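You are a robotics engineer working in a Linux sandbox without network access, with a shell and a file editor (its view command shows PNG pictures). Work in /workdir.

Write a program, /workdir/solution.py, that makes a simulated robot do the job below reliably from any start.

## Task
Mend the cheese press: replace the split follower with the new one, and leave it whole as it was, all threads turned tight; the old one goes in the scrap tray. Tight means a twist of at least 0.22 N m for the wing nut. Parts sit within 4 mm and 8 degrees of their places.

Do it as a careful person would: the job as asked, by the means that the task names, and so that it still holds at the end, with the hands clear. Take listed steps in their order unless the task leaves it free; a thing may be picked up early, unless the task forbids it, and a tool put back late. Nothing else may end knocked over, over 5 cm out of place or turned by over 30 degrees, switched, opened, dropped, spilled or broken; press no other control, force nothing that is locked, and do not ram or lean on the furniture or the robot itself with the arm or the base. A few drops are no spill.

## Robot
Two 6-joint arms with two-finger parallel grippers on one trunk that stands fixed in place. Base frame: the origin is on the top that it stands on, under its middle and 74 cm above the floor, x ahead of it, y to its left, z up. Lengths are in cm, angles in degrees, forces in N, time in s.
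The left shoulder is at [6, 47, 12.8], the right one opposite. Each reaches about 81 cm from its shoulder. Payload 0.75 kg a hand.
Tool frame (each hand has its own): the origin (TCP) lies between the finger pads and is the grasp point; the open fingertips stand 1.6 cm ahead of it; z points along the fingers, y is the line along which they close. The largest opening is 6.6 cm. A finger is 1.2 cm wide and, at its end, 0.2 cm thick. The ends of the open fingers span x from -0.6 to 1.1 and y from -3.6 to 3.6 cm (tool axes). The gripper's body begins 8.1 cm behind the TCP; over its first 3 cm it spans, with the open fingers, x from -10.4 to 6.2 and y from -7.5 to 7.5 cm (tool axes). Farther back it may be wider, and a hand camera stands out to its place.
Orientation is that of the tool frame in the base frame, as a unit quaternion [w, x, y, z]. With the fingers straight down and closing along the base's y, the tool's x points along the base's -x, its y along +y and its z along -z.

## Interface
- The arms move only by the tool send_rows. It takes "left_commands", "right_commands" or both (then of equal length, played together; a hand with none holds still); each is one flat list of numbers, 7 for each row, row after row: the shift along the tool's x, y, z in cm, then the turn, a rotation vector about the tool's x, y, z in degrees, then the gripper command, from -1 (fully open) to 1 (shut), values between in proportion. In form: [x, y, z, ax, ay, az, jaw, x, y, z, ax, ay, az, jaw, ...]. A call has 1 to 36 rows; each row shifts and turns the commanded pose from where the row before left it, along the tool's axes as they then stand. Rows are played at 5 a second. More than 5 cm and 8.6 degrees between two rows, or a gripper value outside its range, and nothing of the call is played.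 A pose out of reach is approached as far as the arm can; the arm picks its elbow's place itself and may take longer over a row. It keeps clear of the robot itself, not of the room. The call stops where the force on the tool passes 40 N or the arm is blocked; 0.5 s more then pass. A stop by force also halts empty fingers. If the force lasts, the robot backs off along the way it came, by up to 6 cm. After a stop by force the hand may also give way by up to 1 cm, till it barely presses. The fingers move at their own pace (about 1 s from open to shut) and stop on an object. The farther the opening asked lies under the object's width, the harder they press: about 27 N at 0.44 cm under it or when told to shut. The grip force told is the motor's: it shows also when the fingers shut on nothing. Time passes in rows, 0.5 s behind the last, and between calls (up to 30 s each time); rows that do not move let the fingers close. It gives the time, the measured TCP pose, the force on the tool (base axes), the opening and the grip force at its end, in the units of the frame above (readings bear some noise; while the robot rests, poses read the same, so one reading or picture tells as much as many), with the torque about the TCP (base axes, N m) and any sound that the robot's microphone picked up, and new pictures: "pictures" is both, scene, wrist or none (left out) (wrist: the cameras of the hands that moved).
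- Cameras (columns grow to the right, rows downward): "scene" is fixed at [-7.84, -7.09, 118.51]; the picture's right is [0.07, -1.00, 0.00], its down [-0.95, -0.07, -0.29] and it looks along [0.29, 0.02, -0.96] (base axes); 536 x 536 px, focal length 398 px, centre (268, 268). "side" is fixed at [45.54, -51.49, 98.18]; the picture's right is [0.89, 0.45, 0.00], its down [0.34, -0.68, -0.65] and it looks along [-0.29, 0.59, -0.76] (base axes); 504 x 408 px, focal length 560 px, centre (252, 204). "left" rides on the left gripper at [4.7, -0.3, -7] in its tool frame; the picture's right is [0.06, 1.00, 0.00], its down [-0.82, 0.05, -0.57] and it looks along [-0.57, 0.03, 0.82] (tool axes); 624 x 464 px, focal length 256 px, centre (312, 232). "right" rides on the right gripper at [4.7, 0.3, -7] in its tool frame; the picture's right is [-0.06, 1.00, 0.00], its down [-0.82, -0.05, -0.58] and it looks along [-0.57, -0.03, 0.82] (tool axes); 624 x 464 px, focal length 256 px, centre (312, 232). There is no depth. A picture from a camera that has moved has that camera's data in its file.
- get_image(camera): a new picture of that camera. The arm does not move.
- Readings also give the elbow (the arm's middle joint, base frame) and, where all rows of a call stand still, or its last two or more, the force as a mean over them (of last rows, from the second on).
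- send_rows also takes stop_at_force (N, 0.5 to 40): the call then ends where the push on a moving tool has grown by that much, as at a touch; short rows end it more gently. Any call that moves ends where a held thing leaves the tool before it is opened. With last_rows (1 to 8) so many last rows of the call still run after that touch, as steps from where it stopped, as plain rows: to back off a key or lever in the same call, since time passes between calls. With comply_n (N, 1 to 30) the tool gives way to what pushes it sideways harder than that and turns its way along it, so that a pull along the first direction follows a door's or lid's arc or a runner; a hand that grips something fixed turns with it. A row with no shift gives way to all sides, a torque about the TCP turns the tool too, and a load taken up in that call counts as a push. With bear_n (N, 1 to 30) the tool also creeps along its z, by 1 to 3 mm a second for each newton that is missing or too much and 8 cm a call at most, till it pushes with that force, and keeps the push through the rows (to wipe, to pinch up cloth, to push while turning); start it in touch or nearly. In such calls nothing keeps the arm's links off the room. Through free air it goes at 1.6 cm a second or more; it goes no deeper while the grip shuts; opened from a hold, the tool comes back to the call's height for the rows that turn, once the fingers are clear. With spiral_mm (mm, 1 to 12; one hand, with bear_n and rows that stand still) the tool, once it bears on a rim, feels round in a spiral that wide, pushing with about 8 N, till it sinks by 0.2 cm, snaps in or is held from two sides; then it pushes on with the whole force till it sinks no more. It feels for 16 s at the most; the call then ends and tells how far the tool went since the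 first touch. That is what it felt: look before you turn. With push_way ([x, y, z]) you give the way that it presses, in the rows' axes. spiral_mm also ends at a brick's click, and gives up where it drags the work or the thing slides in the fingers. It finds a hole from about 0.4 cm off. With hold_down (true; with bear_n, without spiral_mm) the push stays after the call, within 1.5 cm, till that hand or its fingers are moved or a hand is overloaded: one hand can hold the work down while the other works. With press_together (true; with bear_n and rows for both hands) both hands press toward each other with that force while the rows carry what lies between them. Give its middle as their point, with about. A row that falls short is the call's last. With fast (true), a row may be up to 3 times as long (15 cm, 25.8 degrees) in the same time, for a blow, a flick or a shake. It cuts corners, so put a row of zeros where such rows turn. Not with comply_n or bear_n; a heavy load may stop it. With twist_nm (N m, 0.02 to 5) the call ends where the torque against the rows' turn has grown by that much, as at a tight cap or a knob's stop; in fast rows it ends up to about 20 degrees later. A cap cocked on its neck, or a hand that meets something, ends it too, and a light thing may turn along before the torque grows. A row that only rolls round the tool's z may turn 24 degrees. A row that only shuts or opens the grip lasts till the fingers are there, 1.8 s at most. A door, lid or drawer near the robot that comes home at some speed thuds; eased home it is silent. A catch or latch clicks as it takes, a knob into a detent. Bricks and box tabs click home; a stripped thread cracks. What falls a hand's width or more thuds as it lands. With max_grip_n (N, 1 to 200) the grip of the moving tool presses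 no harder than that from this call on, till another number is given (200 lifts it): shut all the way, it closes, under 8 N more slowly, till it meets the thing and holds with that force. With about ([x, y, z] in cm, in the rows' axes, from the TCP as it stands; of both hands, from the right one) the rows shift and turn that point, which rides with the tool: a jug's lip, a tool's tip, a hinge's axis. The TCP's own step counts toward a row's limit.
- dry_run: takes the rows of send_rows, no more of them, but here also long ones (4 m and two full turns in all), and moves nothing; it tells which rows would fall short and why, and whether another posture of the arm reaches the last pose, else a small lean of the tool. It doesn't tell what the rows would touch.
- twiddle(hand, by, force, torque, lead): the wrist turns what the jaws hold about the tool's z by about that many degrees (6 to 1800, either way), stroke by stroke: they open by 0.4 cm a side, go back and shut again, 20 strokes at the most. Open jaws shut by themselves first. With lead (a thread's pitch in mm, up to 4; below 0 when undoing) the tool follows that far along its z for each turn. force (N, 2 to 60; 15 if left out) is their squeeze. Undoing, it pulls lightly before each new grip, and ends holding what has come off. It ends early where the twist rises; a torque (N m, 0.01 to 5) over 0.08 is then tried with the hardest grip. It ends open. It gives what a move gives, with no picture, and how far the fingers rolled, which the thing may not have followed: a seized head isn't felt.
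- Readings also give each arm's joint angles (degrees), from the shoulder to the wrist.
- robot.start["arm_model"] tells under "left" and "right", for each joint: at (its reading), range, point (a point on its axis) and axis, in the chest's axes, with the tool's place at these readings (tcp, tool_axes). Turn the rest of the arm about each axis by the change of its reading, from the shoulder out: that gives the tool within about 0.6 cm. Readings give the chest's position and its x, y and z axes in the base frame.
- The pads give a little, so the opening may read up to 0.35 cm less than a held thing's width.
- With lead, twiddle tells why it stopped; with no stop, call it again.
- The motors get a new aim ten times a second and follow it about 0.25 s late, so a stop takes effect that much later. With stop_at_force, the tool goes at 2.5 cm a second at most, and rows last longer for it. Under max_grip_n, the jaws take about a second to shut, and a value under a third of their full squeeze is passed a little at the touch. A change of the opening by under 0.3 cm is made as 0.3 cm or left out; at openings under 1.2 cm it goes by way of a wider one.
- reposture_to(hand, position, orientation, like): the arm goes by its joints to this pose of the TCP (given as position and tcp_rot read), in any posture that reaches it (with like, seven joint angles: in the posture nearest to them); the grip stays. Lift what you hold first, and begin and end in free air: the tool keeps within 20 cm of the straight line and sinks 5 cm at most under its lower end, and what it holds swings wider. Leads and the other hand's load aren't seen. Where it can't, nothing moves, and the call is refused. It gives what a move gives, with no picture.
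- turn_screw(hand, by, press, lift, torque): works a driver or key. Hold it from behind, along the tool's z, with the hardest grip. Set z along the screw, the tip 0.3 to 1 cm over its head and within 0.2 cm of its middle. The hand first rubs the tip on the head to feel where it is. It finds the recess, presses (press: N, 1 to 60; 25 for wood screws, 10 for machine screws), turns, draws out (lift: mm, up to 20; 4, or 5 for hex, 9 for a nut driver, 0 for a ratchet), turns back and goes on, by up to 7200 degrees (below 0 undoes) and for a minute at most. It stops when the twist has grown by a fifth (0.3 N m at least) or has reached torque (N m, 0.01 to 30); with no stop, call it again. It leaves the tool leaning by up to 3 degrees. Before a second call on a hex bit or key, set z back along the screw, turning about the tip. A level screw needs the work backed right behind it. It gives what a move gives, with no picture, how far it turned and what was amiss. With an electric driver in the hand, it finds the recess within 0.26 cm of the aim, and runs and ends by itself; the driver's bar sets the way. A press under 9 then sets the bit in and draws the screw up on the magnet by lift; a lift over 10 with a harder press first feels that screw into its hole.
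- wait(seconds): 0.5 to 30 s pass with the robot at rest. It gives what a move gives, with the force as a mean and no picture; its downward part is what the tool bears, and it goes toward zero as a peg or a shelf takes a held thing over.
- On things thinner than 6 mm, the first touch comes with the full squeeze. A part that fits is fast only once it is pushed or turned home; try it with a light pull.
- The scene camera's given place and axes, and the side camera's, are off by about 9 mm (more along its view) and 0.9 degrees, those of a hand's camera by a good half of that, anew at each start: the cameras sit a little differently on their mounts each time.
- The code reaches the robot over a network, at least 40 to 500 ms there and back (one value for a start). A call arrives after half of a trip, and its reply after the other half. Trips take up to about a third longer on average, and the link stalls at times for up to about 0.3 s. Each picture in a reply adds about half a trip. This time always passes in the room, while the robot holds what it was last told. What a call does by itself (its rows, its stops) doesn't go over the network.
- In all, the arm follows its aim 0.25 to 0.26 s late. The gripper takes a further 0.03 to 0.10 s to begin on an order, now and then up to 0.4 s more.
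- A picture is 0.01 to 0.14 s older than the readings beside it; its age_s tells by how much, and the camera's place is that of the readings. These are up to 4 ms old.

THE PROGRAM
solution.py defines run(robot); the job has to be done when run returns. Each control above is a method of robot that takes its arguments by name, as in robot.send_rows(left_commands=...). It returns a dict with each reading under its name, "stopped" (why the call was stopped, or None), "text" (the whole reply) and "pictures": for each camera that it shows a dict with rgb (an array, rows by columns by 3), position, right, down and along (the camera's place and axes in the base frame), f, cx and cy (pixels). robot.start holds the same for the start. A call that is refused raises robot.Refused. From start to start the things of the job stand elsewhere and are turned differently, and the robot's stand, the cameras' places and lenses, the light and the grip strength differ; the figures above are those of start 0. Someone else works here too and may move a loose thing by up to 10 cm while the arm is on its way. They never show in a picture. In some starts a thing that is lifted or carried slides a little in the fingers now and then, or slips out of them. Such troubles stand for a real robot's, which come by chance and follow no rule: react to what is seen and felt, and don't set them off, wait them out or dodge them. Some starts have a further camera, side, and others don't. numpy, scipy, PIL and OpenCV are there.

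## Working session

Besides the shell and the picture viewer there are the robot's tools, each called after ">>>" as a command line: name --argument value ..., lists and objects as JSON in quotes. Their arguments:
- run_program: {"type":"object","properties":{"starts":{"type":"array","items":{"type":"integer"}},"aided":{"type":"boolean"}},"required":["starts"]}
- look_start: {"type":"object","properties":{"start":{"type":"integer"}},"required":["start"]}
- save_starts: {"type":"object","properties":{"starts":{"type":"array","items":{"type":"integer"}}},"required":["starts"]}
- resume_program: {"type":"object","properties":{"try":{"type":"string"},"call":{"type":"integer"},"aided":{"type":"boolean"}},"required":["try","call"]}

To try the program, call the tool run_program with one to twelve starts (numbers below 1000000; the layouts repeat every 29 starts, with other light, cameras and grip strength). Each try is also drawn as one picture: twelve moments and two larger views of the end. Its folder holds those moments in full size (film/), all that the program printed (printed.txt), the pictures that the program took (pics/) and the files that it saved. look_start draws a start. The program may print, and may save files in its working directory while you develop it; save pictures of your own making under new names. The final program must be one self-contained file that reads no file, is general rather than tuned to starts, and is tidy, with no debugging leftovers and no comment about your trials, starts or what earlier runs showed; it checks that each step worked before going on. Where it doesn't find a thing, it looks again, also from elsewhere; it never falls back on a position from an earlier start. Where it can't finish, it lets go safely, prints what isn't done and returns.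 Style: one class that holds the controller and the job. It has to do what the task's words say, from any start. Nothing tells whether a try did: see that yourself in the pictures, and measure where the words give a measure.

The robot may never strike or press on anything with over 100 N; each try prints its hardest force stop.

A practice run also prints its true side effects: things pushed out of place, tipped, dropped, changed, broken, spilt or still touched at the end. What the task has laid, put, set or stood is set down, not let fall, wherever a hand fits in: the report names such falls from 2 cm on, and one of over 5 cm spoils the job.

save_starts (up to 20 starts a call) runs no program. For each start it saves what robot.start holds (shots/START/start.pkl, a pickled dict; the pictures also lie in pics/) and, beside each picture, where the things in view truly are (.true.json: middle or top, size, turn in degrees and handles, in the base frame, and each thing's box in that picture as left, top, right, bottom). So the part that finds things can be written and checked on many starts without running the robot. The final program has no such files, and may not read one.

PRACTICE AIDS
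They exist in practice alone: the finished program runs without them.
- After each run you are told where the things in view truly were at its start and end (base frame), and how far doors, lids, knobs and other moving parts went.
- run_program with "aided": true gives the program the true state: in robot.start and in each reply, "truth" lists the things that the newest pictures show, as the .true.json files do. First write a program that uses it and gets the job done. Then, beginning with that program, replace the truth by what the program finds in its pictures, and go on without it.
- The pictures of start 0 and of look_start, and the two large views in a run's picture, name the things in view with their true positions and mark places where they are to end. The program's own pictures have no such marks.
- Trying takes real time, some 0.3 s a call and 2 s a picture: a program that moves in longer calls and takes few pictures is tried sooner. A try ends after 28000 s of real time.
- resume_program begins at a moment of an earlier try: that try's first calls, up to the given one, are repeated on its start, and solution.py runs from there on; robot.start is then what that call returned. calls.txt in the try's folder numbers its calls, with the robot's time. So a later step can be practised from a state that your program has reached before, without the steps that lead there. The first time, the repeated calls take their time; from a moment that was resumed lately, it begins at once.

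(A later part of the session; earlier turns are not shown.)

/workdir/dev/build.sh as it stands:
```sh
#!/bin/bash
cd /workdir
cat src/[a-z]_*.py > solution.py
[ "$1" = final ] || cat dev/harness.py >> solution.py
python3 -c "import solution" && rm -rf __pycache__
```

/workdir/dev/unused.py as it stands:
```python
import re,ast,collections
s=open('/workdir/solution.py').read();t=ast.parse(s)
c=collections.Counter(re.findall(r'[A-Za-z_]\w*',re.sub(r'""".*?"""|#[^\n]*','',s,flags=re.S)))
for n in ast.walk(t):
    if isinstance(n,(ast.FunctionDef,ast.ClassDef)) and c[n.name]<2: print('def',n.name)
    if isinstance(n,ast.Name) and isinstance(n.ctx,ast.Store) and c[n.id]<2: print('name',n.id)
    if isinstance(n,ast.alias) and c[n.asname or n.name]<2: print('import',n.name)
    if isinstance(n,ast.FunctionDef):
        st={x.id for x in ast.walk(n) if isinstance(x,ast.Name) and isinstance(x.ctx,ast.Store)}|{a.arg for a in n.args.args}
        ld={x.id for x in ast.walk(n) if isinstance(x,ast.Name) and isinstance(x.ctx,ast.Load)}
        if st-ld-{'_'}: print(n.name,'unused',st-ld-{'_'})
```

```bash
cd /workdir; cat src/d_map.py src/e_move.py
```

```text
    # -------------------------------------------------------------- planning

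    def chart(self, looks):
        """Maps the table top, and what else stands on it, by the wood's colour. A look is a view with its model."""
        shape, distance, now = MAP_SHAPE[:2], ndimage.distance_transform_edt, self.snapshot()
        table, foreign, framed = np.zeros((3, *shape), bool)
        sure = (norm(MAP_POINTS - self.position("base"), axis=1) < 20).reshape(shape)
        for view, model in looks:
            self.restore(model)
            eye, pixels = self.position(view.eye), self.project(view, MAP_POINTS)
            frame = inside(view, pixels) & (norm(MAP_POINTS - eye, axis=1) < 1.35 * eye[2])
            framed |= (frame & np.isinf(self.render(view, pixels, ["mast"])[0])).reshape(shape)
            shown = frame & np.isinf(self.render(view, pixels, self.nodes)[0])
            shown = ndimage.binary_erosion(shown.reshape(shape), iterations=2, border_value=1)
            warmth = sample(view.tones, pixels.reshape(*shape, 2)) @ [1, 0, -1]
            if (shown & sure).sum() > 30:
                warmth /= np.percentile(warmth[shown & sure], 65)
                table |= ndimage.binary_opening(shown & (warmth > 0.8) & (warmth < 1.5), np.ones((4, 4)))
                patches = ndimage.label(table)[0]
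                table &= np.bincount(patches.ravel())[patches] > 100
                foreign |= shown & (warmth < 0.55)
                sure = table
        self.restore(now)
        hull = cv2.convexHull(cv2.findNonZero(table.astype(np.uint8)))
        top = cv2.fillConvexPoly(np.zeros(shape, np.uint8), hull, 1)
        clutter = morph(morph(top & foreign & ~table, cv2.MORPH_CLOSE, 3), cv2.MORPH_OPEN, 5)
        clutter |= ndimage.binary_dilation(clutter, iterations=20, mask=foreign & ~table)
        clutter |= ~framed & (distance(clutter == 0) < distance(~table))  # it may go on out of sight
        clutter = morph(clutter, cv2.MORPH_CLOSE, 17)
        wall = (top == 0) & (MAP_POINTS[:, 0] < -12).reshape(shape)  # there may be one behind the table
        depth = norm(MAP_POINTS, axis=1).reshape(shape)
        heights = np.interp(depth - depth[clutter > 0].min(initial=depth.max()), (0, BOARD_DEPTH), BOARD_HEIGHTS)
        self.table, self.clutter = top > clutter, np.where(wall, MAP_SHAPE[2], heights * clutter)

    def heights(self, without, fringe=0):
        """How high things stand over each cell of the table, leaving out one of them and the clutter's fringe."""
        left_out = ("mast", *self.family(without)) if without else ("mast",)
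        heights, sky = ndimage.grey_erosion(self.clutter, 2 * fringe + 1).ravel(), np.array([0, 0, 1e4])
        for name in SOLIDS:
            back = inv(self.pose(name))
            near = np.flatnonzero((norm(carry(back, MAP_POINTS)[:, :2], axis=1) < 16) | (name == "stand"))
            for solid in self.nodes[name].solids if name not in left_out else []:
                for corner in lattice((-0.25, 0.25), (-0.25, 0.25), [0]):
                    ways = unit(MAP_POINTS[near] + corner - sky)
                    distance = strike(solid, carry(back, sky), ways @ back[:3, :3].T, back[:3, 2])[0]
                    heights[near] = np.maximum(heights[near], sky[2] + distance * ways[:, 2])
        return heights.reshape(MAP_SHAPE[:2])

    def room(self, without):
        """How near obstacles come to each cell of the workspace, or to the way down to it. The robot
        itself keeps the hands off its shoulders, so a smaller gap will do there."""
        heights, cells = self.heights(without), MAP_CORNER + np.moveaxis(np.indices(MAP_SHAPE), 0, -1)
        heights[:, [0, -1]] = np.inf  # there may be walls beyond the shoulders
        gaps = [ndimage.distance_transform_edt(cells[..., 2] > heights[..., None] + 0.5),
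                norm(carry(inv(self.pose("mast")), cells)[..., :2], axis=-1) - MAST_RADIUS]
        for offsets in (cells - arm.shoulder for arm in self.arms.values()):
            gaps.append(2.5 * np.maximum(norm(offsets[..., :2], axis=-1) - SHOULDER_RADIUS, offsets[..., 2]))
        return np.minimum.accumulate(np.min(gaps, 0).clip(0)[..., ::-1], 2)[..., ::-1].copy()

    @staticmethod
    def footprint(name):
        """Points on the rim of a part's foot, and its middle."""
        part = PARTS[name]
        points = lattice(np.linspace(-0.5, 0.5, 9), (-0.5, 0, 0.5), [0])
        return (unit(points) / 2 if part.round else points) * (part.length, part.breadth, 0)

    def clearance(self, hand, poses, room, load=()):
        """How near the hand, its arm and these further points come to anything, at each pose."""
        shoulder = self.arms[hand].shoulder
        (wrist,), core, skin = (np.einsum("nij,pj->pni", poses[:, :3, :3], points) + poses[:, :3, 3]
                                for points in ([(0, 0, -HAND_LENGTH)], HAND_CORE, [*HAND_OUTLINE, *load]))
        half = (wrist - shoulder) / 2
        upward = unit([0, 0, 1] - unit(half) * unit(half)[:, 2:])
        bend = upward * np.sqrt(np.maximum(LINK_LENGTH ** 2 - (half ** 2).sum(1, keepdims=True), 0))
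        links = [shoulder + (1 + t) * half + (1 - abs(t)) * bend for t in np.linspace(-0.5, 1, 10)]
        return np.minimum(look_up(room, skin).min(0), look_up(room, np.r_[core, links]).min(0) - LINK_RADIUS)

    def strain(self, hand, pose, room, rise, shifts=((0, 0, 0),)):
        """How awkward it is to work with the tool in this pose and `rise` above it, for each shift."""
        poses = np.tile(pose, (len(shifts), 1, 1))
        poses[:, :3, 3] += shifts
        wrists = carry(pose, (0, 0, -HAND_LENGTH)) + shifts - self.arms[hand].shoulder
        gap, reach = self.clearance(hand, poses, room), norm(wrists + (0, 0, rise), axis=1)
        azimuth, lean = bearing(wrists.T), tilt_of(pose @ FINGERS_DOWN)
        roll = abs(wrap(yaw_of(pose @ FINGERS_DOWN) - azimuth)) + lean
        slack = np.min([(WRIST_REACH - reach) / 3, norm(wrists, axis=1) - WRIST_NEAR, (167 - roll) / 10,
                        (160 - abs(azimuth)) / 15, gap - 0.3], 0)
        finger_gap = look_up(room, carry(pose, FINGER_OUTLINE)[:, None] + shifts).min(0)
        cost = (shortfall(13, abs(reach - 36)) ** 2 / 25 + (roll / 100) ** 4 + (azimuth / 140) ** 4
                + lean / 3 + (lean / 20) ** 6 + 8 * shortfall(slack, 1) ** 2
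                + shortfall(gap, 5) ** 3 / 2 + 100 * shortfall(finger_gap, 1))
        return np.where(slack > 0, cost, np.inf)

    def toppled(self, name):
        return tilt_of(self.pose(name)) > 50

    def holds(self, name, toppled):
        """The ways to hold a part: the hand, its heading to the part, its lean as it grips, and the
        tilts that it needs room for where it lets go, the first being the one in which it does."""
        headings, skews = CIRCLE if PARTS[name].round else (0, 180), range(-45, 46, 15) if name in NUTS else [0]
        if not toppled:
            ways = [(heading + skew, lean, [(lean, 0)], 15 * bool(skew))
                    for heading, skew, lean in itertools.product(headings, skews, LEANS)]
        elif name == "bar":  # let go aslant, it tips over
            ways = [(heading, 0, [(0, bank)], 0) for heading in (90, 270) for bank in (BANK, -BANK)]
        else:  # so does the block, which is first moved to where there is room for that, if need be
            inverted, swings = tilt_of(self.pose(name)) > 135, [(SWING, 0), (-SWING, 0)]
            leans = {heading: SWING if heading >= 180 else -SWING for heading in (CIRCLE if inverted else (0, 180))}
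            ways = [(heading, lean, [(-lean, 0), (lean, 0)], 0) for heading, lean in leans.items()]
            ways += [(heading, lean, [(lean, 0), *swings], 40) for heading in range(0, 360, 90) for lean in LEANS]
        return [Hold(hand, *way) for hand in HANDS for way in ways]

    def grasp(self, name, hold):
        """The tool's pose for gripping a part where it now is."""
        part, pose = PARTS[name], self.pose(name)
        if not self.toppled(name):
            return pose @ stance((0, 0, part.tips), hold.heading, hold.lean)
        middle, beyond = carry(pose, (0, 0, part.height / 2)), 0.6 if part.round else -0.2
        return stance(middle, bearing(pose[:3, 2]) + hold.heading, hold.lean) @ rigid((0, 0, beyond))

    def tipping(self, name, hold):
        """How a part will stand on its spot as the hand lets go."""
        part = PARTS[name]
        pose = stance((0, 0, 0), hold.heading, *hold.tilts[0]) @ inv(self.grasp(name, hold)) @ self.pose(name)
        pose[:3, 3] = 0, 0, part.breadth / 2 * norm(pose[:2, 2]) + part.height * max(-pose[2, 2], 0)
        return pose

    def missed_at(self, point):
        return [miss for miss in self.misses if norm((miss[:3, 3] - point)[:2]) < 3.5]

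    def route(self, name, goal):
        """Chooses how to hold a part and where to put it, for its goal: the "press", the "tray" or
        the "table". Where no hold serves well all the way, that is a spot on the table to go on from."""
        part, room, toppled = PARTS[name], self.room(name), self.toppled(name)
        home, seat = ("tray", (0, 0, TRAY_FLOOR)) if goal == "tray" else ("base", self.seat(name))
        spots, crowding = self.free_spots(name)
        points = {home: carry(self.pose(home), [seat]), None: spots}
        yaws = {home: [yaw_of(self.pose(home))] if name == "bar" else CIRCLE, None: CIRCLE}
        rises = defaultdict(lambda: 6, base=part.entry + 1.5 - SEATS[name][2])

        @lru_cache(None)
        def strain(parent, hand, heading, tilt):
            return self.strain(hand, stance((0, 0, part.tips), heading, *tilt), room, rises[parent], points[parent])

        def strains(parent, hold):
            return np.array([sum(strain(parent, hold.hand, (yaw + hold.heading) % 360, tilt) for tilt in hold.tilts)
                             for yaw in yaws[parent]])

        holds, near = self.holds(name, False), cdist(spots, spots) < ELBOW_ROOM
        onward = np.min([strains(None, hold) + strains(home, hold).min() for hold in holds], 0)
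        narrow = np.isfinite(crowding) & (np.min([strains(None, hold) for hold in holds], 0) > 60)
        crowding += 100 * narrow @ (near / near.sum(0))
        extras = {None: 10 + crowding + onward, home: np.inf if toppled or goal == "table" else 0}
        plan, least = None, np.inf
        for hold in self.holds(name, toppled):
            grasp = self.grasp(name, hold)
            take = hold.cost + self.strain(hold.hand, grasp, room, rises[self.nodes[name].parent])
            take += 20 * sum(norm(turn_of(inv(miss) @ grasp)) < 25 * DEG for miss in self.missed_at(grasp[:3, 3]))
            for parent, extra in extras.items():
                costs = take + strains(parent, hold) + extra
                if costs.min(initial=np.inf) < least:
                    least, (i, j) = costs.min(), np.unravel_index(costs.argmin(), costs.shape)
                    local = inv(self.pose(parent)) @ upright(points[parent][j], yaws[parent][i])
                    final = parent == home or goal == "table" and not toppled
                    plan = SimpleNamespace(hold=hold, parent=parent, local=local, final=final)
        if plan and plan.parent is None:
            self.spots[name] = plan.local
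        return plan

    def free_spots(self, name):
        """Points on the table, and how crowded or near its edge the part would lie there at each heading."""
        free = self.table & (self.heights(name) < 0.3)
        for other, pose in self.spots.items():
            if other != name:
                extent = np.array([PARTS[other].length, PARTS[other].breadth]) / 2
                free &= (abs(carry(inv(pose), MAP_POINTS)[:, :2]) > extent).any(1).reshape(free.shape)
        margins = ndimage.distance_transform_edt(free)
        points = MAP_POINTS[(margins.ravel() > 3) & (MAP_POINTS.sum(1) % 2 == 0)]
        rims = [carry(upright((0, 0, 0), yaw), self.footprint(name)) for yaw in CIRCLE]
        margin = np.array([look_up(margins, points[:, None] + rim).min(1) for rim in rims])
        brink = look_up(ndimage.distance_transform_edt(self.table | (self.clutter > 0)), points)
        cost = (0.7 * shortfall(margin, 5.5) ** 2 + shortfall(brink, 6 + 2 * PARTS[name].height) ** 2 / 12
                + norm(points - self.position("base"), axis=1) / 15)
        return points, np.where(margin > 1.5, cost, np.inf)

    def window(self, nut):
        """The hand for a nut, and the middle heading of the half turn that is least in the way of things."""
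        room, options, blocked = self.room(nut), [], 300
        for hand, roll in itertools.product(HANDS, steps(75, 7.5)):
            heading = bearing(carry(self.pose("base"), SEATS[nut]) - self.arms[hand].shoulder) + roll
            costs = [self.strain(hand, self.over_nut(nut, heading + turn), room, 3)[0] for turn in steps(90, 15)]
            options.append((np.minimum(costs, blocked).mean(), hand, heading))
        cost, hand, heading = min(options)
        if cost > 0.75 * blocked:
            raise Unfinished(f"the {nut} is out of reach")
        return hand, heading

    def beside(self, hand, pose):
        """A pose a little to the freer side of this one, where the load doesn't hide its place."""
        poses = np.array([pose @ rigid((0, side, 0)) for side in (3, -3)])
        gaps = np.minimum(self.clearance(hand, poses, self.room(self.held(hand))), 3)
        return poses[(gaps - norm(poses[:, :3, 3] - self.arms[hand].shoulder, axis=1) / 10).argmax()]

    def vantages(self, point, lowest=OVERVIEW, hands=HANDS):
        """Up to four hands and poses from which to look down on a point from different sides."""
        room, options, chosen = self.room(None), [], {}
        for heading, distance, height in itertools.product(CIRCLE, (4, 11, 18, 25), range(lowest, OVERVIEW + 1, 5)):
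            pose = upright((*point[:2], height), heading) @ stance((-distance, 0, 0), 0)
            cost = (distance + height) / 4 + shortfall(look_up(room, carry(pose, [FINGERTIP]))[0], 8) ** 2
            options += [(cost + self.strain(hand, pose, room, 0)[0], hand, heading, pose) for hand in hands]
        for cost, hand, heading, pose in sorted(options, key=first):
            if np.isfinite(cost) and all(abs(wrap(heading - other)) > 40 for other in chosen):
                chosen[heading] = hand, pose
        return list(chosen.values())[:4]

    # ---------------------------------------------------------------- moving

    def held(self, hand):
        return next((name for name in PARTS if self.nodes[name].parent == hand), None)

    def send(self, hand, moves, **options):
        """Plays rows of shift and turn with the present grip. Returns why they were stopped, or None."""
        self.hand, arm, stopped = hand, self.arms[hand], None
        rows = [[*move, arm.jaw] for move in moves]
        while rows and not stopped:
            commands, rows = np.ravel(rows[:36]).tolist(), rows[36:]
            stopped = self.read(self.robot.send_rows(**{hand + "_commands": commands}, **options))["stopped"]
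        if stopped:
            arm.lag = np.zeros(6)
        name = self.held(hand)
        if name and arm.opening < min(PARTS[name].width, PARTS[name].height) - 0.9:
            self.drop(name)
            raise Setback(f"the {name} slipped out of the fingers")
        return stopped

    def drop(self, name):
        """Guesses where a part that left the fingers has fallen: into its seat, or else on the table."""
        pose, local = self.pose(name), inv(self.pose("base")) @ self.pose(name)
        if norm((local[:3, 3] - self.seat(name))[:2]) < 12:
            self.place(name, "base", upright(self.seat(name), yaw_of(local)), spread((0.1, 0.1, 0.01), 0.1))
        else:
            self.place(name, None, upright(pose[:3, 3] * (1, 1, 0), yaw_of(pose)), spread(1, 10))
        self.lost.add(name)
        self.fallen.add(name)

    def grip(self, hand, opening):
        arm = self.arms[hand]
        jaw = 1 - 2 * opening / FULL_OPENING
        if jaw != arm.jaw:
            arm.jaw = jaw
            self.send(hand, np.zeros((2, 6)))

    def wrist(self, hand):
        """How far the hand is rolled from the middle of its range, counter-clockwise from above."""
        arm = self.arms[hand]
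        return to_polar(arm.shoulder, self.forward(hand, arm.angles)[0])[3]

    def roll(self, hand, angle, pace=22.5, **options):
        """Turns the hand about its fingers, counter-clockwise from above."""
        angle = np.clip(self.wrist(hand) + angle, -ROLL_LIMIT, ROLL_LIMIT) - self.wrist(hand)
        count = int(abs(angle) / pace) + 1
        return self.send(hand, [(0, 0, 0, 0, 0, -angle / count)] * count, **options)

    def follow(self, hand, poses):
        """Leads the tool through these poses. Until it is there, each joint's aim runs ahead by
        what friction holds it back."""
        arm = self.arms[hand]
        stiction = STICTION * [1, norm((poses[-1][:3, 3] - arm.shoulder)[:2]) / 38, 1, 1, 1, 1]
        angles, lead = arm.angles, np.clip(arm.lag, -stiction, stiction) / 2
        aims = [angles + lead]
        for pose in poses:
            goal = self.inverse(hand, pose @ inv(self.nodes[hand].local), angles + arm.errors) - arm.errors
            angles, lead = goal, np.clip(lead + 8 * (goal - angles), -stiction, stiction)
            aims.append(angles + lead)
        arm.lag = angles - arm.angles
        aims = [self.forward(hand, aim)[0] for aim in (*aims, aims[-1], angles)]
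        moves = [inv(a) @ b for a, b in zip(aims, aims[1:])]
        moves = np.array([np.r_[move[:3, 3], turn_of(move) / DEG] for move in moves])
        pieces = 1 + np.maximum(norm(moves[:, :3], axis=1) // 4.8, norm(moves[:, 3:], axis=1) // 8.4).astype(int)
        return self.send(hand, np.repeat(moves / pieces[:, None], pieces, axis=0))

    def path(self, hand, corners, pace):
        """Poses `pace` apart through these polar corners."""
        way = []
        for a, b in zip(corners, corners[1:]):
            radius, azimuth, height, roll, *tilt = b - a
            length = norm([radius, azimuth * DEG * max(a[0], b[0]), height])
            swing = abs(azimuth) * np.sin(max(norm(a[4:]), norm(b[4:])) * DEG)
            count = int(max(length / pace, (norm([azimuth + roll, *tilt]) + swing) / 7)) + 1
            way += list(np.linspace(a, b, count + 1)[1:])
        return [from_polar(self.arms[hand].shoulder, self.within_reach(hand, polar)) for polar in way]

    def within_reach(self, hand, polar):
        """A polar pose, leaning no farther than the wrist bends and no higher than the arm reaches."""
        shoulder, polar = self.arms[hand].shoulder, np.r_[polar[:5], min(polar[5], 42 - polar[2])]
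        wrist = carry(from_polar(shoulder, polar), (0, 0, -HAND_LENGTH)) - shoulder
        highest = np.sqrt(max((WRIST_REACH + 0.3) ** 2 - wrist[:2] @ wrist[:2], 100))
        return polar - [0, 0, shortfall(highest, wrist[2]), 0, 0, 0]

    def move(self, hand, goal, pace=2.5):
        shoulder = self.arms[hand].shoulder
        corners = [to_polar(shoulder, self.pose(hand)), to_polar(shoulder, goal)]
        return self.follow(hand, self.path(hand, corners, pace))

    def rise(self, hand, height, pace=2.5):
        self.move(hand, raised(self.pose(hand), height), pace)

    def lower(self, hand, goal):
        """Sinks to a goal, or until the load rests, in short steps that are each steered anew."""
        start = (self.pose(hand) - goal)[2, 3]
        for height in np.linspace(start, 0, int(max(start, 0) + 1.9))[1:]:
            self.move(hand, raised(goal, height), 0.35)
            if (self.pose(hand) - goal)[2, 3] > height + 0.5 or self.arms[hand].force[2] > CONTACT_FORCE:
                return

    def settle(self, hand, goal, tolerance, lever=3.0):
        """Moves in free air until the fingertips, and points `lever` to either side of them, are
        within `tolerance` of their goal (in height, within 0.15)."""
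        points = FINGERTIP + lattice((-lever, lever), [0], [0])
        for _ in range(9):
            gaps = carry(goal, points) - carry(self.pose(hand), points)
            if norm(gaps[:, :2], axis=1).max() < tolerance and abs(gaps[:, 2]).max() < 0.15:
                return
            if self.move(hand, goal, 1.5) or self.arms[hand].force[2] > CONTACT_FORCE:
                break
        if abs(self.position(hand) - goal[:3, 3]).max() > tolerance + 0.25:
            raise Setback(f"the {hand} hand met something")

    def travel(self, hand, goal):
        """Goes up, across and down, by the shortest way that keeps hand and load clear."""
        shoulder, name = self.arms[hand].shoulder, self.held(hand)
        room, pace = self.room(name), 2.5 if name else 3.2
        points = FINGERTIP + lattice([0], (-3.5, 0, 3.5), [0])
        if name:
            points = np.vstack([points, carry(self.nodes[name].local, self.footprint(name))])
        start, end = to_polar(shoulder, self.pose(hand)), to_polar(shoulder, goal)
        ways = []
        for height, radius in itertools.product(np.arange(max(start[2], end[2]), 38, 3), (np.inf, 42, 30)):
            a, b = (np.r_[polar[:2], height, polar[3:]] for polar in (start, end))
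            drawn_in = [np.r_[radius, polar[1:]] for polar in (a, b) if polar[0] > radius]
            corners = [self.within_reach(hand, polar) for polar in (a, *drawn_in, b)]
            poses = self.path(hand, corners, pace)
            gaps = self.clearance(hand, np.array(poses), room, points)
            ways.append(((shortfall(gaps, 4) ** 3).sum() + (len(poses) + height) / 10, corners))
        corners = min(ways, key=first)[1] if ways else []
        stopped = self.follow(hand, self.path(hand, [start, *corners, self.within_reach(hand, end)], pace))
        if stopped or norm((self.pose(hand) - goal)[:2, 3]) > 2.5:
            raise Setback(f"the {hand} hand was held up on its way")

    def rest(self, hand):
        goal = rigid(self.arms[hand].shoulder + REST) @ FINGERS_DOWN
        if norm((self.pose(hand) - goal)[:3, 3]) > 4:
            self.travel(hand, goal)

    def reach(self, hand, goal):
        """Travels once the other hand is out of the way."""
        self.rest(HANDS[hand == "left"])
        self.travel(hand, goal)
```

```bash
cd /workdir; cat src/f_job.py; cat dev/x4.py dev/x8.py dev/x7.py
```

```text
    # --------------------------------------------------------------- finding

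    def calibrate_camera(self, hand):
        """Finds how a hand's camera sits on its mount, from the fingers in its picture."""
        self.grip(hand, FULL_OPENING)
        for turn, enough in ((0, 0.85), (60, 0.8), (-120, SURE)):  # each turn brings another background
            self.rest(hand)
            self.roll(hand, turn)
            view, before, matches = self.picture(hand), self.snapshot(), []
            shifts = lattice(steps(1.8, 0.1), steps(1.8, 0.1), [0]) @ self.pose(view.eye)[:3, :3].T
            for depth in steps(3, 0.5):
                self.nodes[view.eye].local = self.nodes[view.eye].local @ rigid((0, 0, depth))
                self.lock_on(view, [hand], [rigid(shift) for shift in shifts])
                matches.append((self.fit(view, [hand])[hand], self.snapshot()))
                self.restore(before)
            share, model = max(matches, key=first)
            if share > enough:
                self.restore(model)
                return
        raise Unfinished(f"the {hand} hand's camera doesn't show its fingers")

    def calibrate_arm(self, hand, name):
        """Finds an arm's joint errors by looking at a known thing from two sides. Returns these looks."""
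        turns, looks = lattice(steps(10, 0.8), steps(10, 0.8), steps(6, 3)) * DEG, []
        for _, pose in self.vantages(self.position(name), hands=[hand]):
            self.reach(hand, pose)
            view, before = self.picture(hand), self.snapshot()
            eye = self.pose(view.eye)
            self.lock_on(view, list(SOLIDS), [eye @ rigid(turn=turn) @ inv(eye) for turn in turns])
            if self.fit(view)[name] < SURE:
                self.restore(before)
            else:
                looks.append((view, self.snapshot()))
            if len(looks) == 2:
                break
        if not looks:
            self.lost.add(name)
            raise Setback(f"the {hand} hand's camera doesn't show the {name}")
        return looks

    def look_for(self, name, hand, pose, point, extent):
        """The best match for a lost thing as seen from a pose: where it was, or else near a point."""
        self.grip(hand, FULL_OPENING)
        with suppress(Setback):  # a look from short of that pose will do
            self.reach(hand, pose)
        self.loosen(hand + " arm", JOINT_ERROR / 8)
        view = self.picture(hand)
        elsewhere = self.find(view, name, point, extent)
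        if name in self.fallen and self.nodes[name].parent is None:
            return elsewhere
        nearby = self.search_nearby(view, name)
        return nearby if nearby.share > max(FOUND, elsewhere.share - 0.15) else elsewhere

    def seek(self, name):
        """Looks for a thing round its last place, then all over the table. Checks each glimpse from close by."""
        if self.nodes[name].parent == "base":
            self.seek("base")
        here, close = self.position(name), CLOSE_UP if name in PARTS else OVERVIEW
        areas = [(here, 13, close, 4), (here, 20, OVERVIEW, 2)]
        areas += [(middle, 17, OVERVIEW, 2) for middle in sorted(AREAS, key=lambda middle: norm(middle - here[:2]))]
        for point, extent, height, sides in areas:
            for vantage in self.vantages(point, height)[:sides]:
                glimpse = self.look_for(name, *vantage, point, extent)
                for closer in self.vantages(glimpse.point, close)[:2] if glimpse.share > SEEN else []:
                    match = self.look_for(name, *closer, glimpse.point, 5)
                    doubt = 0.1 * min(len(self.missed_at(match.point)), 2)
                    if match.share > FOUND and match.share + glimpse.share > SURE + SEEN + doubt:
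                        self.restore(match.model)
                        self.reorient(closer[0], name)
                        self.lost.discard(name)
                        return
        raise Unfinished(f"the {name} can't be found")

    def survey(self):
        """Finds the press, the tray and the new follower, calibrates the arms and maps the table."""
        for hand in HANDS:
            self.insist(self.calibrate_camera, hand)
        view = self.picture("scene")
        for name, seat in SEATS.items():
            if name != "new follower":
                play = spread((0.06, 0.06, 0.02), (0.05, 0.05, 5 if name in NUTS else 0.3))
                self.place(name, "base", rigid(seat), play)
        for name in ("base", "tray", "new follower"):
            self.place(name, None, rigid((22, 22, 0)), spread(1, 1))
            match = self.find(view, name, (5, 0), 44)
            if match.share > FOUND:
                self.restore(match.model)
            else:
                self.insist(self.seek, name)
        hands = sorted(HANDS, key=lambda hand: norm(self.position("base") - self.arms[hand].shoulder))
        looks = self.insist(self.calibrate_arm, hands[0], "base") + self.insist(self.calibrate_arm, hands[1], "tray")
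        self.insist(self.rest, hands[1])
        self.chart([(self.picture(camera), self.snapshot()) for camera in ("scene", *HANDS)] + looks)
        self.reserve()

    def reserve(self):
        """Keeps room on the table for the big parts before the small ones are put down."""
        before = self.snapshot()
        for name in (*NUTS, "bar", "block"):
            self.nodes[name].solids = []
        self.route("split follower", "tray")
        self.restore(before)
        self.route("bar", "table")

    # ------------------------------------------------------------- wing nuts

    def seat(self, name):
        """A part's place on the press."""
        return np.add(SEATS[name], (0, 0, THREAD_PITCH * np.clip(self.turns.get(name, 0), 0, THREAD_TURNS)))

    def heading(self, hand):
        return yaw_of(self.pose(hand) @ FINGERS_DOWN)

    def over_nut(self, nut, heading):
        """The tool's pose for turning a nut: its roll axis lies along the stud."""
        tips = 0.6 - 0.025 * np.clip(self.turns[nut], 0, THREAD_TURNS)
        return stance(carry(self.pose("base"), self.seat(nut) + (0, 0, tips)), heading) @ rigid((FINGERTIP[0], 0, 0))

    def straddle(self, nut, way):
        """Sets open fingers on both sides of a nut's hub, ready to turn it this way.
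        Returns the hand and the heading at which its strokes end."""
        hand, middle = self.window(nut)
        self.grip(hand, FULL_OPENING)
        self.reach(hand, raised(self.over_nut(nut, middle), 4.5))
        self.sight(hand, "base", nut)
        turn = np.clip(wrap(yaw_of(self.pose(nut)) - middle + way * 20, 180) - way * 20, -90, 90)
        self.roll(hand, turn)
        self.sight(hand, "base", nut)
        self.settle(hand, raised(self.over_nut(nut, middle + turn), 1.2), 0.3)
        self.sight(hand, "base", nut)
        self.settle(hand, self.over_nut(nut, middle + turn), 0.08)
        return hand, middle + way * 90

    def stroke(self, hand, nut, way, end, angle):
        """Grips a nut and turns it by `angle`, or up to the heading `end`. Returns whether it came tight."""
        hub = (0, 0, FINGERTIP[2])
        self.grip(hand, 0)
        if not 1.35 < self.arms[hand].opening < 2.4:
            raise Setback(f"the fingers missed the hub of the {nut}")
        start, point = self.wrist(hand), carry(self.pose(hand), hub)
        angle = min(angle, wrap(way * (end - self.heading(hand)) - 90) + 90)
        torque, pace = (JAM_TORQUE, 22.5) if way > 0 else (TIGHT_TORQUE, 22.5 if self.turns[nut] > 0.9 else 7)
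        tight = self.roll(hand, way * angle, pace, twist_nm=torque)
        if tight:
            tight = self.roll(hand, start + way * (angle + 8) - self.wrist(hand), 3, twist_nm=torque)
        turned = self.wrist(hand) - start
        self.turns[nut] += turned / 360
        if abs(turned) > 150:  # the hand has swung round the stud, which shows where that is
            shift = (point + carry(self.pose(hand), hub)) / 2 - carry(self.pose("base"), SEATS[nut])
            self.nodes["base"].local = rigid(shift * (0.6, 0.6, 0)) @ self.pose("base")
        yaw = self.heading(hand) - way * 14 - yaw_of(self.pose("base"))
        self.place(nut, "base", upright(self.seat(nut), yaw), spread((0.02, 0.02, 0.03), (0.1, 0.1, 12)))
        self.grip(hand, FULL_OPENING)
        return bool(tight)

    def wind_back(self, hand, nut, way, end):
        """Rolls the open fingers back round a nut for the next stroke."""
        self.settle(hand, self.over_nut(nut, self.heading(hand)), 0.5)
        if self.roll(hand, wrap(end - way * 90 - self.heading(hand)) - way * 90, twist_nm=0.3):
            raise Setback(f"the fingers caught beside the {nut}")
        self.settle(hand, self.over_nut(nut, self.heading(hand)), 0.12)

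    def turn_nut(self, nut, way, turns):
        """Undoes a nut (way 1) or does it up (-1), in half-turn strokes, until it is so many turns
        backed off. Returns whether it came tight first."""
        hand, end = self.straddle(nut, way)
        for _ in range(4 * int(THREAD_TURNS)):
            tight = self.stroke(hand, nut, way, end, 360 * max(way * (turns - self.turns[nut]), 0))
            if tight or way * (turns - self.turns[nut]) < 0.05:
                self.rise(hand, 4)
                self.sight(hand, "base", nut)
                return tight
            self.wind_back(hand, nut, way, end)
        raise Setback(f"the {nut} doesn't turn")

    def remove_nut(self, nut):
        if self.nodes[nut].parent == "base" and nut not in self.fallen:
            self.turns[nut] = min(self.turns[nut], THREAD_TURNS - 0.6)
            if self.turn_nut(nut, 1, THREAD_TURNS + 0.4):
                raise Setback(f"the {nut} jams")
        self.bring(nut, "table")
        self.turns[nut] = THREAD_TURNS

    def run_down(self, nut, turns=-0.03):
        """Turns a nut down to the bar. Returns whether it came tight there."""
        tight = self.turn_nut(nut, -1, turns)
        if tight and self.turns[nut] > 1:
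            raise Setback(f"the {nut} binds before it is down")
        return tight

    def tighten(self, nut):
        if not self.run_down(nut, min(self.turns[nut], 0) - 1.5):
            raise Setback(f"the {nut} doesn't come tight")

    # -------------------------------------------------------------- carrying

    def take(self, name, plan):
        """Grips a part as planned and lifts it clear."""
        part, node, hand = PARTS[name], self.nodes[name], plan.hold.hand
        grasp, toppled = partial(self.grasp, name, plan.hold), self.toppled(name)
        self.misses.append(grasp())
        self.grip(hand, part.opening)
        self.reach(hand, raised(grasp(), 7))
        self.sight(hand, name)
        if self.reorient(hand, name):
            raise Setback(f"the {name} lies the other way round")
        if self.move(hand, raised(grasp(), part.height - part.tips + (2.2 if toppled else 0.7))):
            raise Setback(f"the {hand} hand met something")
        self.sight(hand, name)
        self.lost |= self.fallen & {name}  # if the fingers miss it, it may not lie as it seemed to
        self.settle(hand, grasp(), 0.1)
        self.grip(hand, 0)
        if abs(self.arms[hand].opening - (min(part.width, part.height) if toppled else part.width)) > 0.6:
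            raise Setback(f"the fingers missed the {name}")
        self.misses.clear()
        self.loosen(name, spread((0.12, 0.15, 0.01), (0.1, 0.1, 40 / part.length)))
        self.sight(hand, name)
        plan.local = plan.local @ self.tipping(name, plan.hold)
        origin, start = SimpleNamespace(final=False, parent=node.parent, local=node.local), self.pose(hand)
        self.targets = [plan, plan, origin]
        self.fallen.discard(name)
        self.hand_on(name, hand, spread(0.06, 1.5))
        if origin.parent == "base":
            self.rise(hand, part.entry + 1.5 - self.position(name)[2], 0.5)
            if "base" in self.recognise(self.picture(hand), ["base", name]) or self.position(name)[2] < part.entry:
                self.lower(hand, start)
                self.hand_on(name, "base", spread(0.3, 5))
                raise Setback(f"the {name} doesn't come off")
        else:
            self.rise(hand, 2, 0.5)

    def carrying(self, name, parent, local, height):
        """The tool's pose that has the held part at a height over this pose, and the fingertips no lower."""
        place = raised(self.pose(parent) @ local, height)
        pose, floor = place @ inv(self.nodes[name].local), place[2, 3] if parent else height
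        return raised(pose, shortfall(carry(pose, FINGERTIP)[2], floor + 0.1))

    def insert(self, name, local):
        """Starts the held part into the press. Where it catches, tries a little to each side."""
        part, hand = PARTS[name], self.nodes[name].parent
        goal, entry = partial(self.carrying, name, "base", local), part.entry - local[2, 3]
        self.reach(hand, self.beside(hand, goal(entry + 1.8)))
        self.sight(hand, name, "base")
        self.settle(hand, goal(entry + 0.7), 0.12)
        self.sight(hand, name)
        for x, y in ((0, 0), (0.15, 0), (-0.15, 0), (0, 0.15), (0, -0.15), (0.3, 0), (-0.3, 0)):
            self.settle(hand, goal(entry + 0.3) @ rigid((x, y, 0)), 0.06, 10 if name == "bar" else 1)
            self.lower(hand, goal(entry - 0.6) @ rigid((x, y, 0)))
            self.sight(hand, name)
            if carry(self.pose(name), self.footprint(name))[:, 2].max() < part.entry - 0.15:
                return
        raise Setback(f"the {name} doesn't go into the press")

    def put(self, name, parent, local):
        """Sets the held part down at a pose on the press, in the tray or on the table, and lets go."""
        part, hand, goal = PARTS[name], self.nodes[name].parent, partial(self.carrying, name, parent, local)
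        if parent == "base":
            self.insert(name, local)
        else:
            self.reach(hand, goal(3.5))
            self.sight(hand, name, parent or name)
        unguided = parent == "base" and part.round  # no stud centres these parts
        for play in (0.13, 0.2, TOLERANCE):
            if unguided:
                self.lower(hand, goal(0.4))
                self.settle(hand, goal(0.4), 0.08, 1)
            self.lower(hand, goal(-0.1))
            self.sight(hand, name)
            if self.sits(name, parent, local, play if unguided else TOLERANCE):
                break
        else:
            raise Setback(f"the {name} doesn't go down into its place")
        self.hand_on(name, parent, spread(0.15, 2))
        self.assume(name, local, spread((10, 10, 0.05), (0.2, 0.2, 90)))
        self.grip(hand, part.opening)
        self.rise(hand, part.height - part.tips + 2, 1.5)
        if tilt_of(local) > 5:  # it tips over from there
            self.drop(name)
            self.seek(name)
        else:
            self.sight(hand, name)

    def sits(self, name, parent, local, play):
        """Whether a part is down and level at this pose; on the press, no more than `play` aside."""
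        gap = inv(self.pose(parent) @ local) @ self.pose(name)
        aside, above = (play, TOLERANCE) if parent == "base" else (2, 0.6)
        return norm(gap[:2, 3]) < aside and gap[2, 3] < above and tilt_of(gap) < 10

    def bring(self, name, goal):
        """Takes a part from wherever it is to its goal, in as many stages as that needs."""
        for _ in range(ATTEMPTS):
            if self.nodes[name].parent not in HANDS:
                plan = self.route(name, goal)
                if not plan:
                    break
                self.take(name, plan)
            target, self.targets = self.targets[0], self.targets[1:] or self.targets
            self.put(name, target.parent, target.local)
            self.spots.pop(name, None)
            if target.final:
                return
        raise Unfinished(f"the {name} can't be brought to the {goal}")

    # --------------------------------------------------------------- the job

    def back_off(self):
        if not self.held(self.hand):
            self.grip(self.hand, FULL_OPENING)
        self.rise(self.hand, 4, 1)

    def insist(self, step, *arguments):
        """Carries out a step. After a setback, backs off, finds what is lost and has another go."""
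        trouble = None
        for _ in range(ATTEMPTS):
            try:
                if trouble:
                    self.back_off()
                    for name in [] if self.held(self.hand) else sorted(self.lost):
                        self.seek(name)
                return step(*arguments)
            except Setback as setback:
                trouble = str(setback)
                print(f"Setback: {trouble}.")
        raise Unfinished(trouble)

    def inspect(self):
        """Looks the press over, and takes the hands away."""
        names = ("new follower", "block", "bar", *NUTS)
        for hand, pose in self.vantages(self.position("base"))[:1]:
            self.reach(hand, pose)
            self.sight(hand, "base", "bar")
        for hand in HANDS:
            self.rest(hand)
        for name in names:
            if not self.sits(name, "base", rigid(SEATS[name]), TOLERANCE):
                raise Unfinished(f"the {name} isn't in its place")

    def let_go(self):
        """Lowers whatever is held until it rests, opens the fingers and takes the hands away."""
        hand, name = self.hand, self.held(self.hand)
        with suppress(Setback):
            if name:
                self.lower(hand, raised(self.pose(hand), -self.position(name)[2]))
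                self.hand_on(name, None, spread(0.15, 2))
        with suppress(Setback):
            self.back_off()
            self.rest(hand)

    def mend(self):
        tasks = [
            ("find the press, the tray and the new follower", self.survey),
            *((f"take off the {nut}", self.remove_nut, nut) for nut in NUTS),
            *((f"take off the {name}", self.bring, name, "table") for name in ("bar", "block")),
            ("put the split follower in the scrap tray", self.bring, "split follower", "tray"),
            *((f"fit the {name}", self.bring, name, "press") for name in ("new follower", "block", "bar", NUTS[0])),
            ("run the first nut down", self.run_down, NUTS[0]),
            ("fit the second nut", self.bring, NUTS[1], "press"),
            *((f"tighten the {nut}", self.tighten, nut) for nut in reversed(NUTS)),
            ("make sure that the second nut is still tight", self.tighten, NUTS[1]),
            ("look the press over", self.inspect),
        ]
        for done, (_, step, *arguments) in enumerate(tasks):
            try:
                self.insist(step, *arguments)
            except (Unfinished, self.robot.Refused) as reason:
                print(f"Stopped, as {reason}. Not done: {'; '.join(task[0] for task in tasks[done:])}.")
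                self.let_go()
                return
        print("The press is mended.")


def run(robot):
    PressMender(robot).mend()

# ======================= drop experiment
def inject(J, rng, lo=0, hi=18):
    """Makes the next travel with a load lose it at a random row."""
    R = J.robot; send = J.send; J.armed = False
    def dropping(hand, moves, **o):
        name = J.held(hand)
        if not (J.armed and name and where().endswith('travel/dropping')): return send(hand, moves, **o)
        J.armed = False; k = int(min(rng.integers(lo, hi), len(moves) - 1)); J.hand = hand
        rows = [[*m, 1] for m in moves[:k]] + [[*m, 1 - 2 * (J.arms[hand].opening + 1.0) / FULL_OPENING] for m in [*moves[k:k + 2], np.zeros(6), np.zeros(6), np.zeros(6)]] + [[0] * 6 + [1]] * 2
        J.read(R.send_rows(**{hand + '_commands': np.ravel(rows).tolist()})); J.arms[hand].lag = np.zeros(6)
        J.dropped = J.position(name)
        try: send(hand, np.zeros((5, 6)))
        finally:
            t = truly(J, name, J.dropped); b = truly(J, 'base', 0)
            print('DROP', len(R.calls), name, 'row', k, 'from', J.dropped, 'to', t and (t['centre'], 'tilt', t['tilt'], t['foot_top_z'], 'press', carry(inv(upright(b['centre'], b['yaw'])), t['centre'])[:2].round(1).tolist()))
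    J.send = dropping
def truly(J, name, near):
    ts = [t for t in J.robot.truth if t['name'] == TRUE[name][0]]
    if name in NUTS and len(ts) > 1:
        other = J.position(NUTS[name == NUTS[0]]); return max(ts, key=lambda t: norm(t['centre'] - other))
    return ts[0] if ts else None
def mend(J):
    R = J.robot; rng = np.random.default_rng(int(abs(R.start['pictures']['scene']['position'][0]) * 1000)); inject(J, rng, 2, 14)
    take = J.take; J.want = False
    def wrapped(name, plan):
        take(name, plan)
        if J.want: J.armed, J.want = True, False
    J.take = wrapped
    seek = J.seek
    def wrapped(name):
        try: seek(name)
        finally: print('SOUGHT', len(R.calls), versus(J, R.truth, [name]), J.nodes[name].parent, J.position(name))
    J.seek = wrapped
    try:
        J.insist(J.survey)
        for nut in NUTS: J.insist(J.remove_nut, nut)
        for name, goal, drop in SCRIPT:
            if len(R.calls) > 800: break
            J.want = drop; J.insist(J.bring, name, goal); J.armed = False
            print('BROUGHT', len(R.calls), name, goal, versus(J, R.truth, [name]))
        print('The press is mended.')
    except Unfinished: J.let_go()
PressMender.mend = mend
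SCRIPT = [('bar', 'table', False)] + [('block', 'table', True), ('block', 'press', True)] * 3
_mend = PressMender.mend
def mend(J):
    R = J.robot; rng = np.random.default_rng(int(abs(R.start['pictures']['scene']['position'][0]) * 1000)); inject(J, rng)
    take, route = J.take, J.route; count = defaultdict(int); when = {'bar': rng.choice([0, 0, 1, 2]), 'block': rng.choice([1, 2]), 'split follower': rng.choice([0, 1, 1]), 'new follower': rng.choice([0, 1, 2])}
    def wrapped(name, plan):
        take(name, plan); count[name] += 1
        if count[name] == when.get(name): J.armed = True
    J.take = wrapped
    seek = J.seek
    def wrapped(name):
        try: seek(name)
        finally: print('SOUGHT', len(R.calls), versus(J, R.truth, [name]), J.nodes[name].parent, J.position(name))
    J.seek = wrapped
    _mend(J)
PressMender.mend = mend
DROPS = ('bar', 'block', *FOLLOWERS)
```

```bash
cd /workdir; export OMP_NUM_THREADS=1; dev/build.sh final && python3 dev/unused.py; awk 'length>120{print FILENAME": "FNR}' src/*.py; cat dev/harness.py; cat dev/bt.py; cat dev/bd.py; ls runs | tail -30
```

```text
def __init__


# ======================= dev harness
import pickle, time, traceback, inspect
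np.set_printoptions(precision=2, suppress=True, linewidth=220)
class Rec:
    def __init__(s, robot):
        s.r = robot; s.start = robot.start; s.Refused = robot.Refused; s.calls = []; s.truth = robot.start.get('truth'); s.clock = 0; s.snaps = []; s.after = {}; s.J = None
    def __getattr__(s, name):
        def call(**kw):
            assert len(s.calls) < 1500, 'call limit'
            if s.calls and s.calls[-1][0] == 'get_image': s.after[len(s.calls)] = s.J.snapshot()
            o = getattr(s.r, name)(**kw)
            slim = {k: v for k, v in o.items() if k != 'pictures'}
            slim['pictures'] = {c: {k: v for k, v in p.items() if k != 'rgb'} for c, p in (o.get('pictures') or {}).items()}
            s.calls.append((name, kw, slim, where()))
            if o.get('truth'): s.truth = o['truth']
            s.clock = o.get('clock', s.clock)
            if name == 'send_rows':
                h = 'left' if 'left_commands' in kw else 'right'
                snd = [l for l in o['text'].split('\n') if 'sound' in l or 'heard' in l]
                print(len(s.calls), 't%.0f' % s.clock, where(), h[0], len(kw[h + '_commands']) // 7, np.array(o[h + '_position']), 'F', np.array(o[h + '_wrist_force']), 'Tz', o[h + '_ft_torque'][2], 'w', o[h + '_gripper_width'], ('STOP ' + o['stopped'][:110]) if o['stopped'] else '', *snd)
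            return o
        return call
def where():
    f = inspect.currentframe(); out = []
    while f:
        n = f.f_code.co_name
        if n == 'mend': break
        if n not in ('where', 'call', 'send', 'follow', 'wrapped', 'picture', '<genexpr>', '<lambda>', 'insist', 'sight', 'recognise', 'remove_nut', 'run_down', 'match'): out.append(n)
        f = f.f_back
    return '/'.join(out[::-1][-4:])
TRUE = {'base': ('press base', 9.25), 'new follower': ('new follower', 1.55), 'split follower': ('split follower', 1.55), 'block': ('pusher block', 2.5), 'bar': ('press bar', 0.9), 'first nut': ('wing nut', 1.22), 'second nut': ('wing nut', 1.22), 'mould': ('cheese mould', 4), 'tray': ('scrap', .4)}
def versus(J, truth, names):
    out = ''
    for n in names:
        if n in TRUE and truth:
            c = carry(J.pose(n), (0, 0, TRUE[n][1])); ts = [t for t in truth if t['name'] == TRUE[n][0]]
            if ts:
                t = min(ts, key=lambda t: norm(t.get('centre', t.get('top')) - c))
                out += ' | %s %s' % (n, c - t.get('centre', t.get('top')))
                if n in ('base', 'bar') + NUTS: out += ' y%.1f' % wrap(yaw_of(J.pose(n)) - t['yaw'], 180)
                if t.get('tilt') or tilt_of(J.pose(n)) > 1: out += ' tilt %.1f/%s' % (tilt_of(J.pose(n)), t.get('tilt'))
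    return out
PROBE = False
def probe(J, R):
    for nut, way in ((NUTS[1], -1), (NUTS[0], 1)):
        hand, end = J.straddle(nut, way); J.grip(hand, 0); out = []
        def yaw():
            T = R.truth; return min([t for t in T if t['name'] == 'wing nut'], key=lambda t: norm(t['centre'] - J.position(nut)))['yaw'] - [t for t in T if t['name'] == 'press base'][0]['yaw']
        y0 = yaw(); b0 = [t for t in R.truth if t['name'] == 'press base'][0]['yaw']
        for _ in range(22):
            J.roll(hand, way * 2.5); d = wrap(yaw() - y0); db = wrap([t for t in R.truth if t['name'] == 'press base'][0]['yaw'] - b0); out.append('%.2f/%.0f/%.0f' % (J.arms[hand].twist, d, db))
            if abs(d) > 6 or abs(J.arms[hand].twist) > 0.6 or abs(db) > 3: break
        print('PROBE', way, *out); J.grip(hand, FULL_OPENING); J.rise(hand, 4)
def run(robot):
    R = Rec(robot); J = R.J = PressMender(R); t0 = time.time()
    pic, fit, settle = J.picture, J.fit, J.settle
    def picture(camera):
        v = pic(camera); R.snaps.append((len(R.calls), camera, where(), J.snapshot(), J.table, J.clutter, dict(J.spots))); return v
    def wrapped(view, names=None):
        o = fit(view, names)
        if 'search' not in where(): print('  FIT', len(R.calls), where(), {k[:6]: round(float(v), 2) for k, v in sorted(o.items())}, versus(J, R.truth, sorted(o)))
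        return o
    J.picture, J.fit = picture, wrapped
    def wrapped(hand, goal, *a, **k):
        o = settle(hand, goal, *a, **k); print('  SETTLED', (J.pose(hand) - goal)[:3, 3], turn_of(inv(goal) @ J.pose(hand)) / DEG); return o
    J.settle = wrapped
    search = J.search
    def wrapped(view, name, *a):
        o = search(view, name, *a); b = J.snapshot(); J.restore(o.model); print('  SEARCH', len(R.calls), where(), name, '%.2f' % o[0], versus(J, R.truth, [name, 'base'])); J.restore(b); return o
    J.search = wrapped
    for E in (Setback, Unfinished):
        E.__init__ = lambda s, *a: print('!!!!', type(s).__name__, len(R.calls), *a)
    try:
        J.mend()
        print('MENDED at call', len(R.calls), J.turns)
        if PROBE and max(J.turns.values()) < 1 and J.nodes['new follower'].parent == 'base': probe(J, R)
    except Exception: print('!!!! CRASH', traceback.format_exc())
    finally:
        R.snaps.append((len(R.calls), None, 'end', J.snapshot(), J.table, J.clutter, dict(J.spots)))
        st = dict(robot.start); st['pictures'] = {c: {k: v for k, v in p.items() if k != 'rgb'} for c, p in st['pictures'].items()}
        pickle.dump((st, R.calls, R.snaps, R.after), open('log.pkl', 'wb'))
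        print('END clock', R.clock, 'real %.0f' % (time.time() - t0), 'cpu %.0f' % time.process_time(), 'pictures', len(R.snaps)); print(' ' * 3000)
_take = PressMender.take
def take(J, name, plan):
    print('TAKE', len(J.robot.calls), name, tuple(plan.hold)[:3], plan.hold.tilts[0], 'to', plan.parent, plan.local[:3, 3], 'tilt %.0f' % tilt_of(J.pose(name))); _take(J, name, plan)
take.__code__ = take.__code__.replace(co_name='wrapped'); PressMender.take = take
"""find the fallen block in the data set"""
from rp import *
import rp,multiprocessing as mp,os
cv2.setNumThreads(1)
exec(os.environ.get('X',''),vars(rp))
D=pickle.load(open('bd.pkl','rb'));P=[];N=[];last=None
for d in D:
    if d.vis>.8 and d.dist<40 and d.p[2]<8 and d.p[0]<50:
        key=(d.run,round(d.dist),*d.p.round())
        if key!=last: P.append(d)
        last=key
N=[d for d in D if d.p is None or d.dist>45][::6]
cache={}
def one(d):
    if d.run not in cache: cache.clear();cache[d.run]=Run(d.run)
    R=cache[d.run];J,v=R.at(d.n);J.fallen={'block'};J.lost={'block'};pos=d.vis>.8 and d.dist<40
    if pos: p=d.p+(3,4,0)
    else:
        eye=J.position(v.eye);w=J.rays(v,np.array([[312,150.]]))[0];p=eye-w*eye[2]/w[2]
    s,_,m=J.find(v,'block',p,13);J.restore(m);c=carry(J.pose('block'),(0,0,2.5))
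    return d.run[11:],d.n,s,norm((c-d.p)[:2]) if d.p is not None else 99,d.tilt,tilt_of(J.pose('block')),d.dist,J.pose('block')
if __name__=='__main__':
    with mp.Pool(2) as p: A=p.map(one,P,4);B=p.map(one,N,4)
    pickle.dump((A,B),open('/tmp/bt%s.pkl'%sys.argv[1],'wb'))
    near=[a for a in A if a[3]<2.2];ok=[a for a in near if abs(a[4]-a[5])<30]
    print('n',len(A),'near',len(near),'class ok',len(ok),'ok>FOUND',sum(a[2]>FOUND for a in ok),'ok>SURE',sum(a[2]>SURE for a in ok),'shares',np.percentile([a[2] for a in ok],[10,25,50,75]))
    print('bad',*['%s:%d s%.2f d%.0f t%d/%d'%a[:6] for a in A if not any(a is o for o in ok)],sep=' | ')
    f=np.array([b[2] for b in B if b[3]>3]);print('neg',len(f),np.percentile(f,[50,75,90,100]),'>SEEN',(f>SEEN).sum(),'>FOUND',(f>FOUND).sum())
"""data set: pictures taken in search of a fallen block"""
from rp import *
def build(pat):
    out=[]
    for R in runs(pat):
        off=np.zeros(3)
        for s in R.snaps:
            n=s[0]
            if not s[1] or s[1]=='scene' or not s[2].endswith('look_for'): continue
            T=R.truth(n) or [];J,v=R.at(n)
            b=[t for t in T if t['name']=='press base']
            if b: off=(J.position('base')-b[0]['centre'])*(1,1,0)
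            t=[t for t in T if t['name']=='pusher block'];t=t[0] if t else None
            if t and t['centre'][2]>0:
                p=t['centre']+off;px=J.project(v,p[None]);eye=J.position(v.eye)
                names=[k for k in J.nodes if k!='block']
                ring=px+lattice((-1,0,1),(-1,0,1))*1.6*v.focal/norm(p-eye)
                vis=(inside(v,ring)&(J.render(v,ring,names)[0]>norm(p-eye)-2.5)).mean()
                out.append(SimpleNamespace(run=R.name,n=n,p=p,tilt=t['tilt'],vis=vis,dist=norm(p-eye),yaw=t['yaw']))
            else: out.append(SimpleNamespace(run=R.name,n=n,p=None,tilt=None,vis=0,dist=0))
    return out
if __name__=='__main__':
    D=build(sys.argv[1]);pickle.dump(D,open('/workdir/dev/bd.pkl','wb'));P=[d for d in D if d.vis>.8 and d.dist<50 and d.p[2]<8]
    print(len(D),len(P));ims=[];R=None
    for d in P:
        if not R or R.name!=d.run: R=Run(d.run)
        J,v=R.at(d.n);px=J.project(v,d.p);r=5.5*v.focal/d.dist
        im=cv2.resize(cv2.getRectSubPix(R.rgb(d.n,v.eye.split()[0]),(int(2*r),)*2,tuple(map(float,px))),(104,104),interpolation=cv2.INTER_CUBIC)
        cv2.putText(im,'%s:%d t%d'%(d.run[11:],d.n,d.tilt),(2,10),0,.35,(0,255,0));ims.append(im)
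    grid(ims[:182],14)
035_start1034
035_start1035
035_start1036
035_start1037
035_start1038
035_start1039
036_start2001
036_start2002
036_start2003
036_start2004
036_start2005
036_start2006
036_start2007
036_start2008
036_start2009
036_start2010
036_start2011
036_start2012
037_start1041
037_start1042
037_start1043
037_start1044
037_start1046
037_start1047
037_start1049
037_start1051
037_start1052
037_start1054
037_start1056
037_start1058
```

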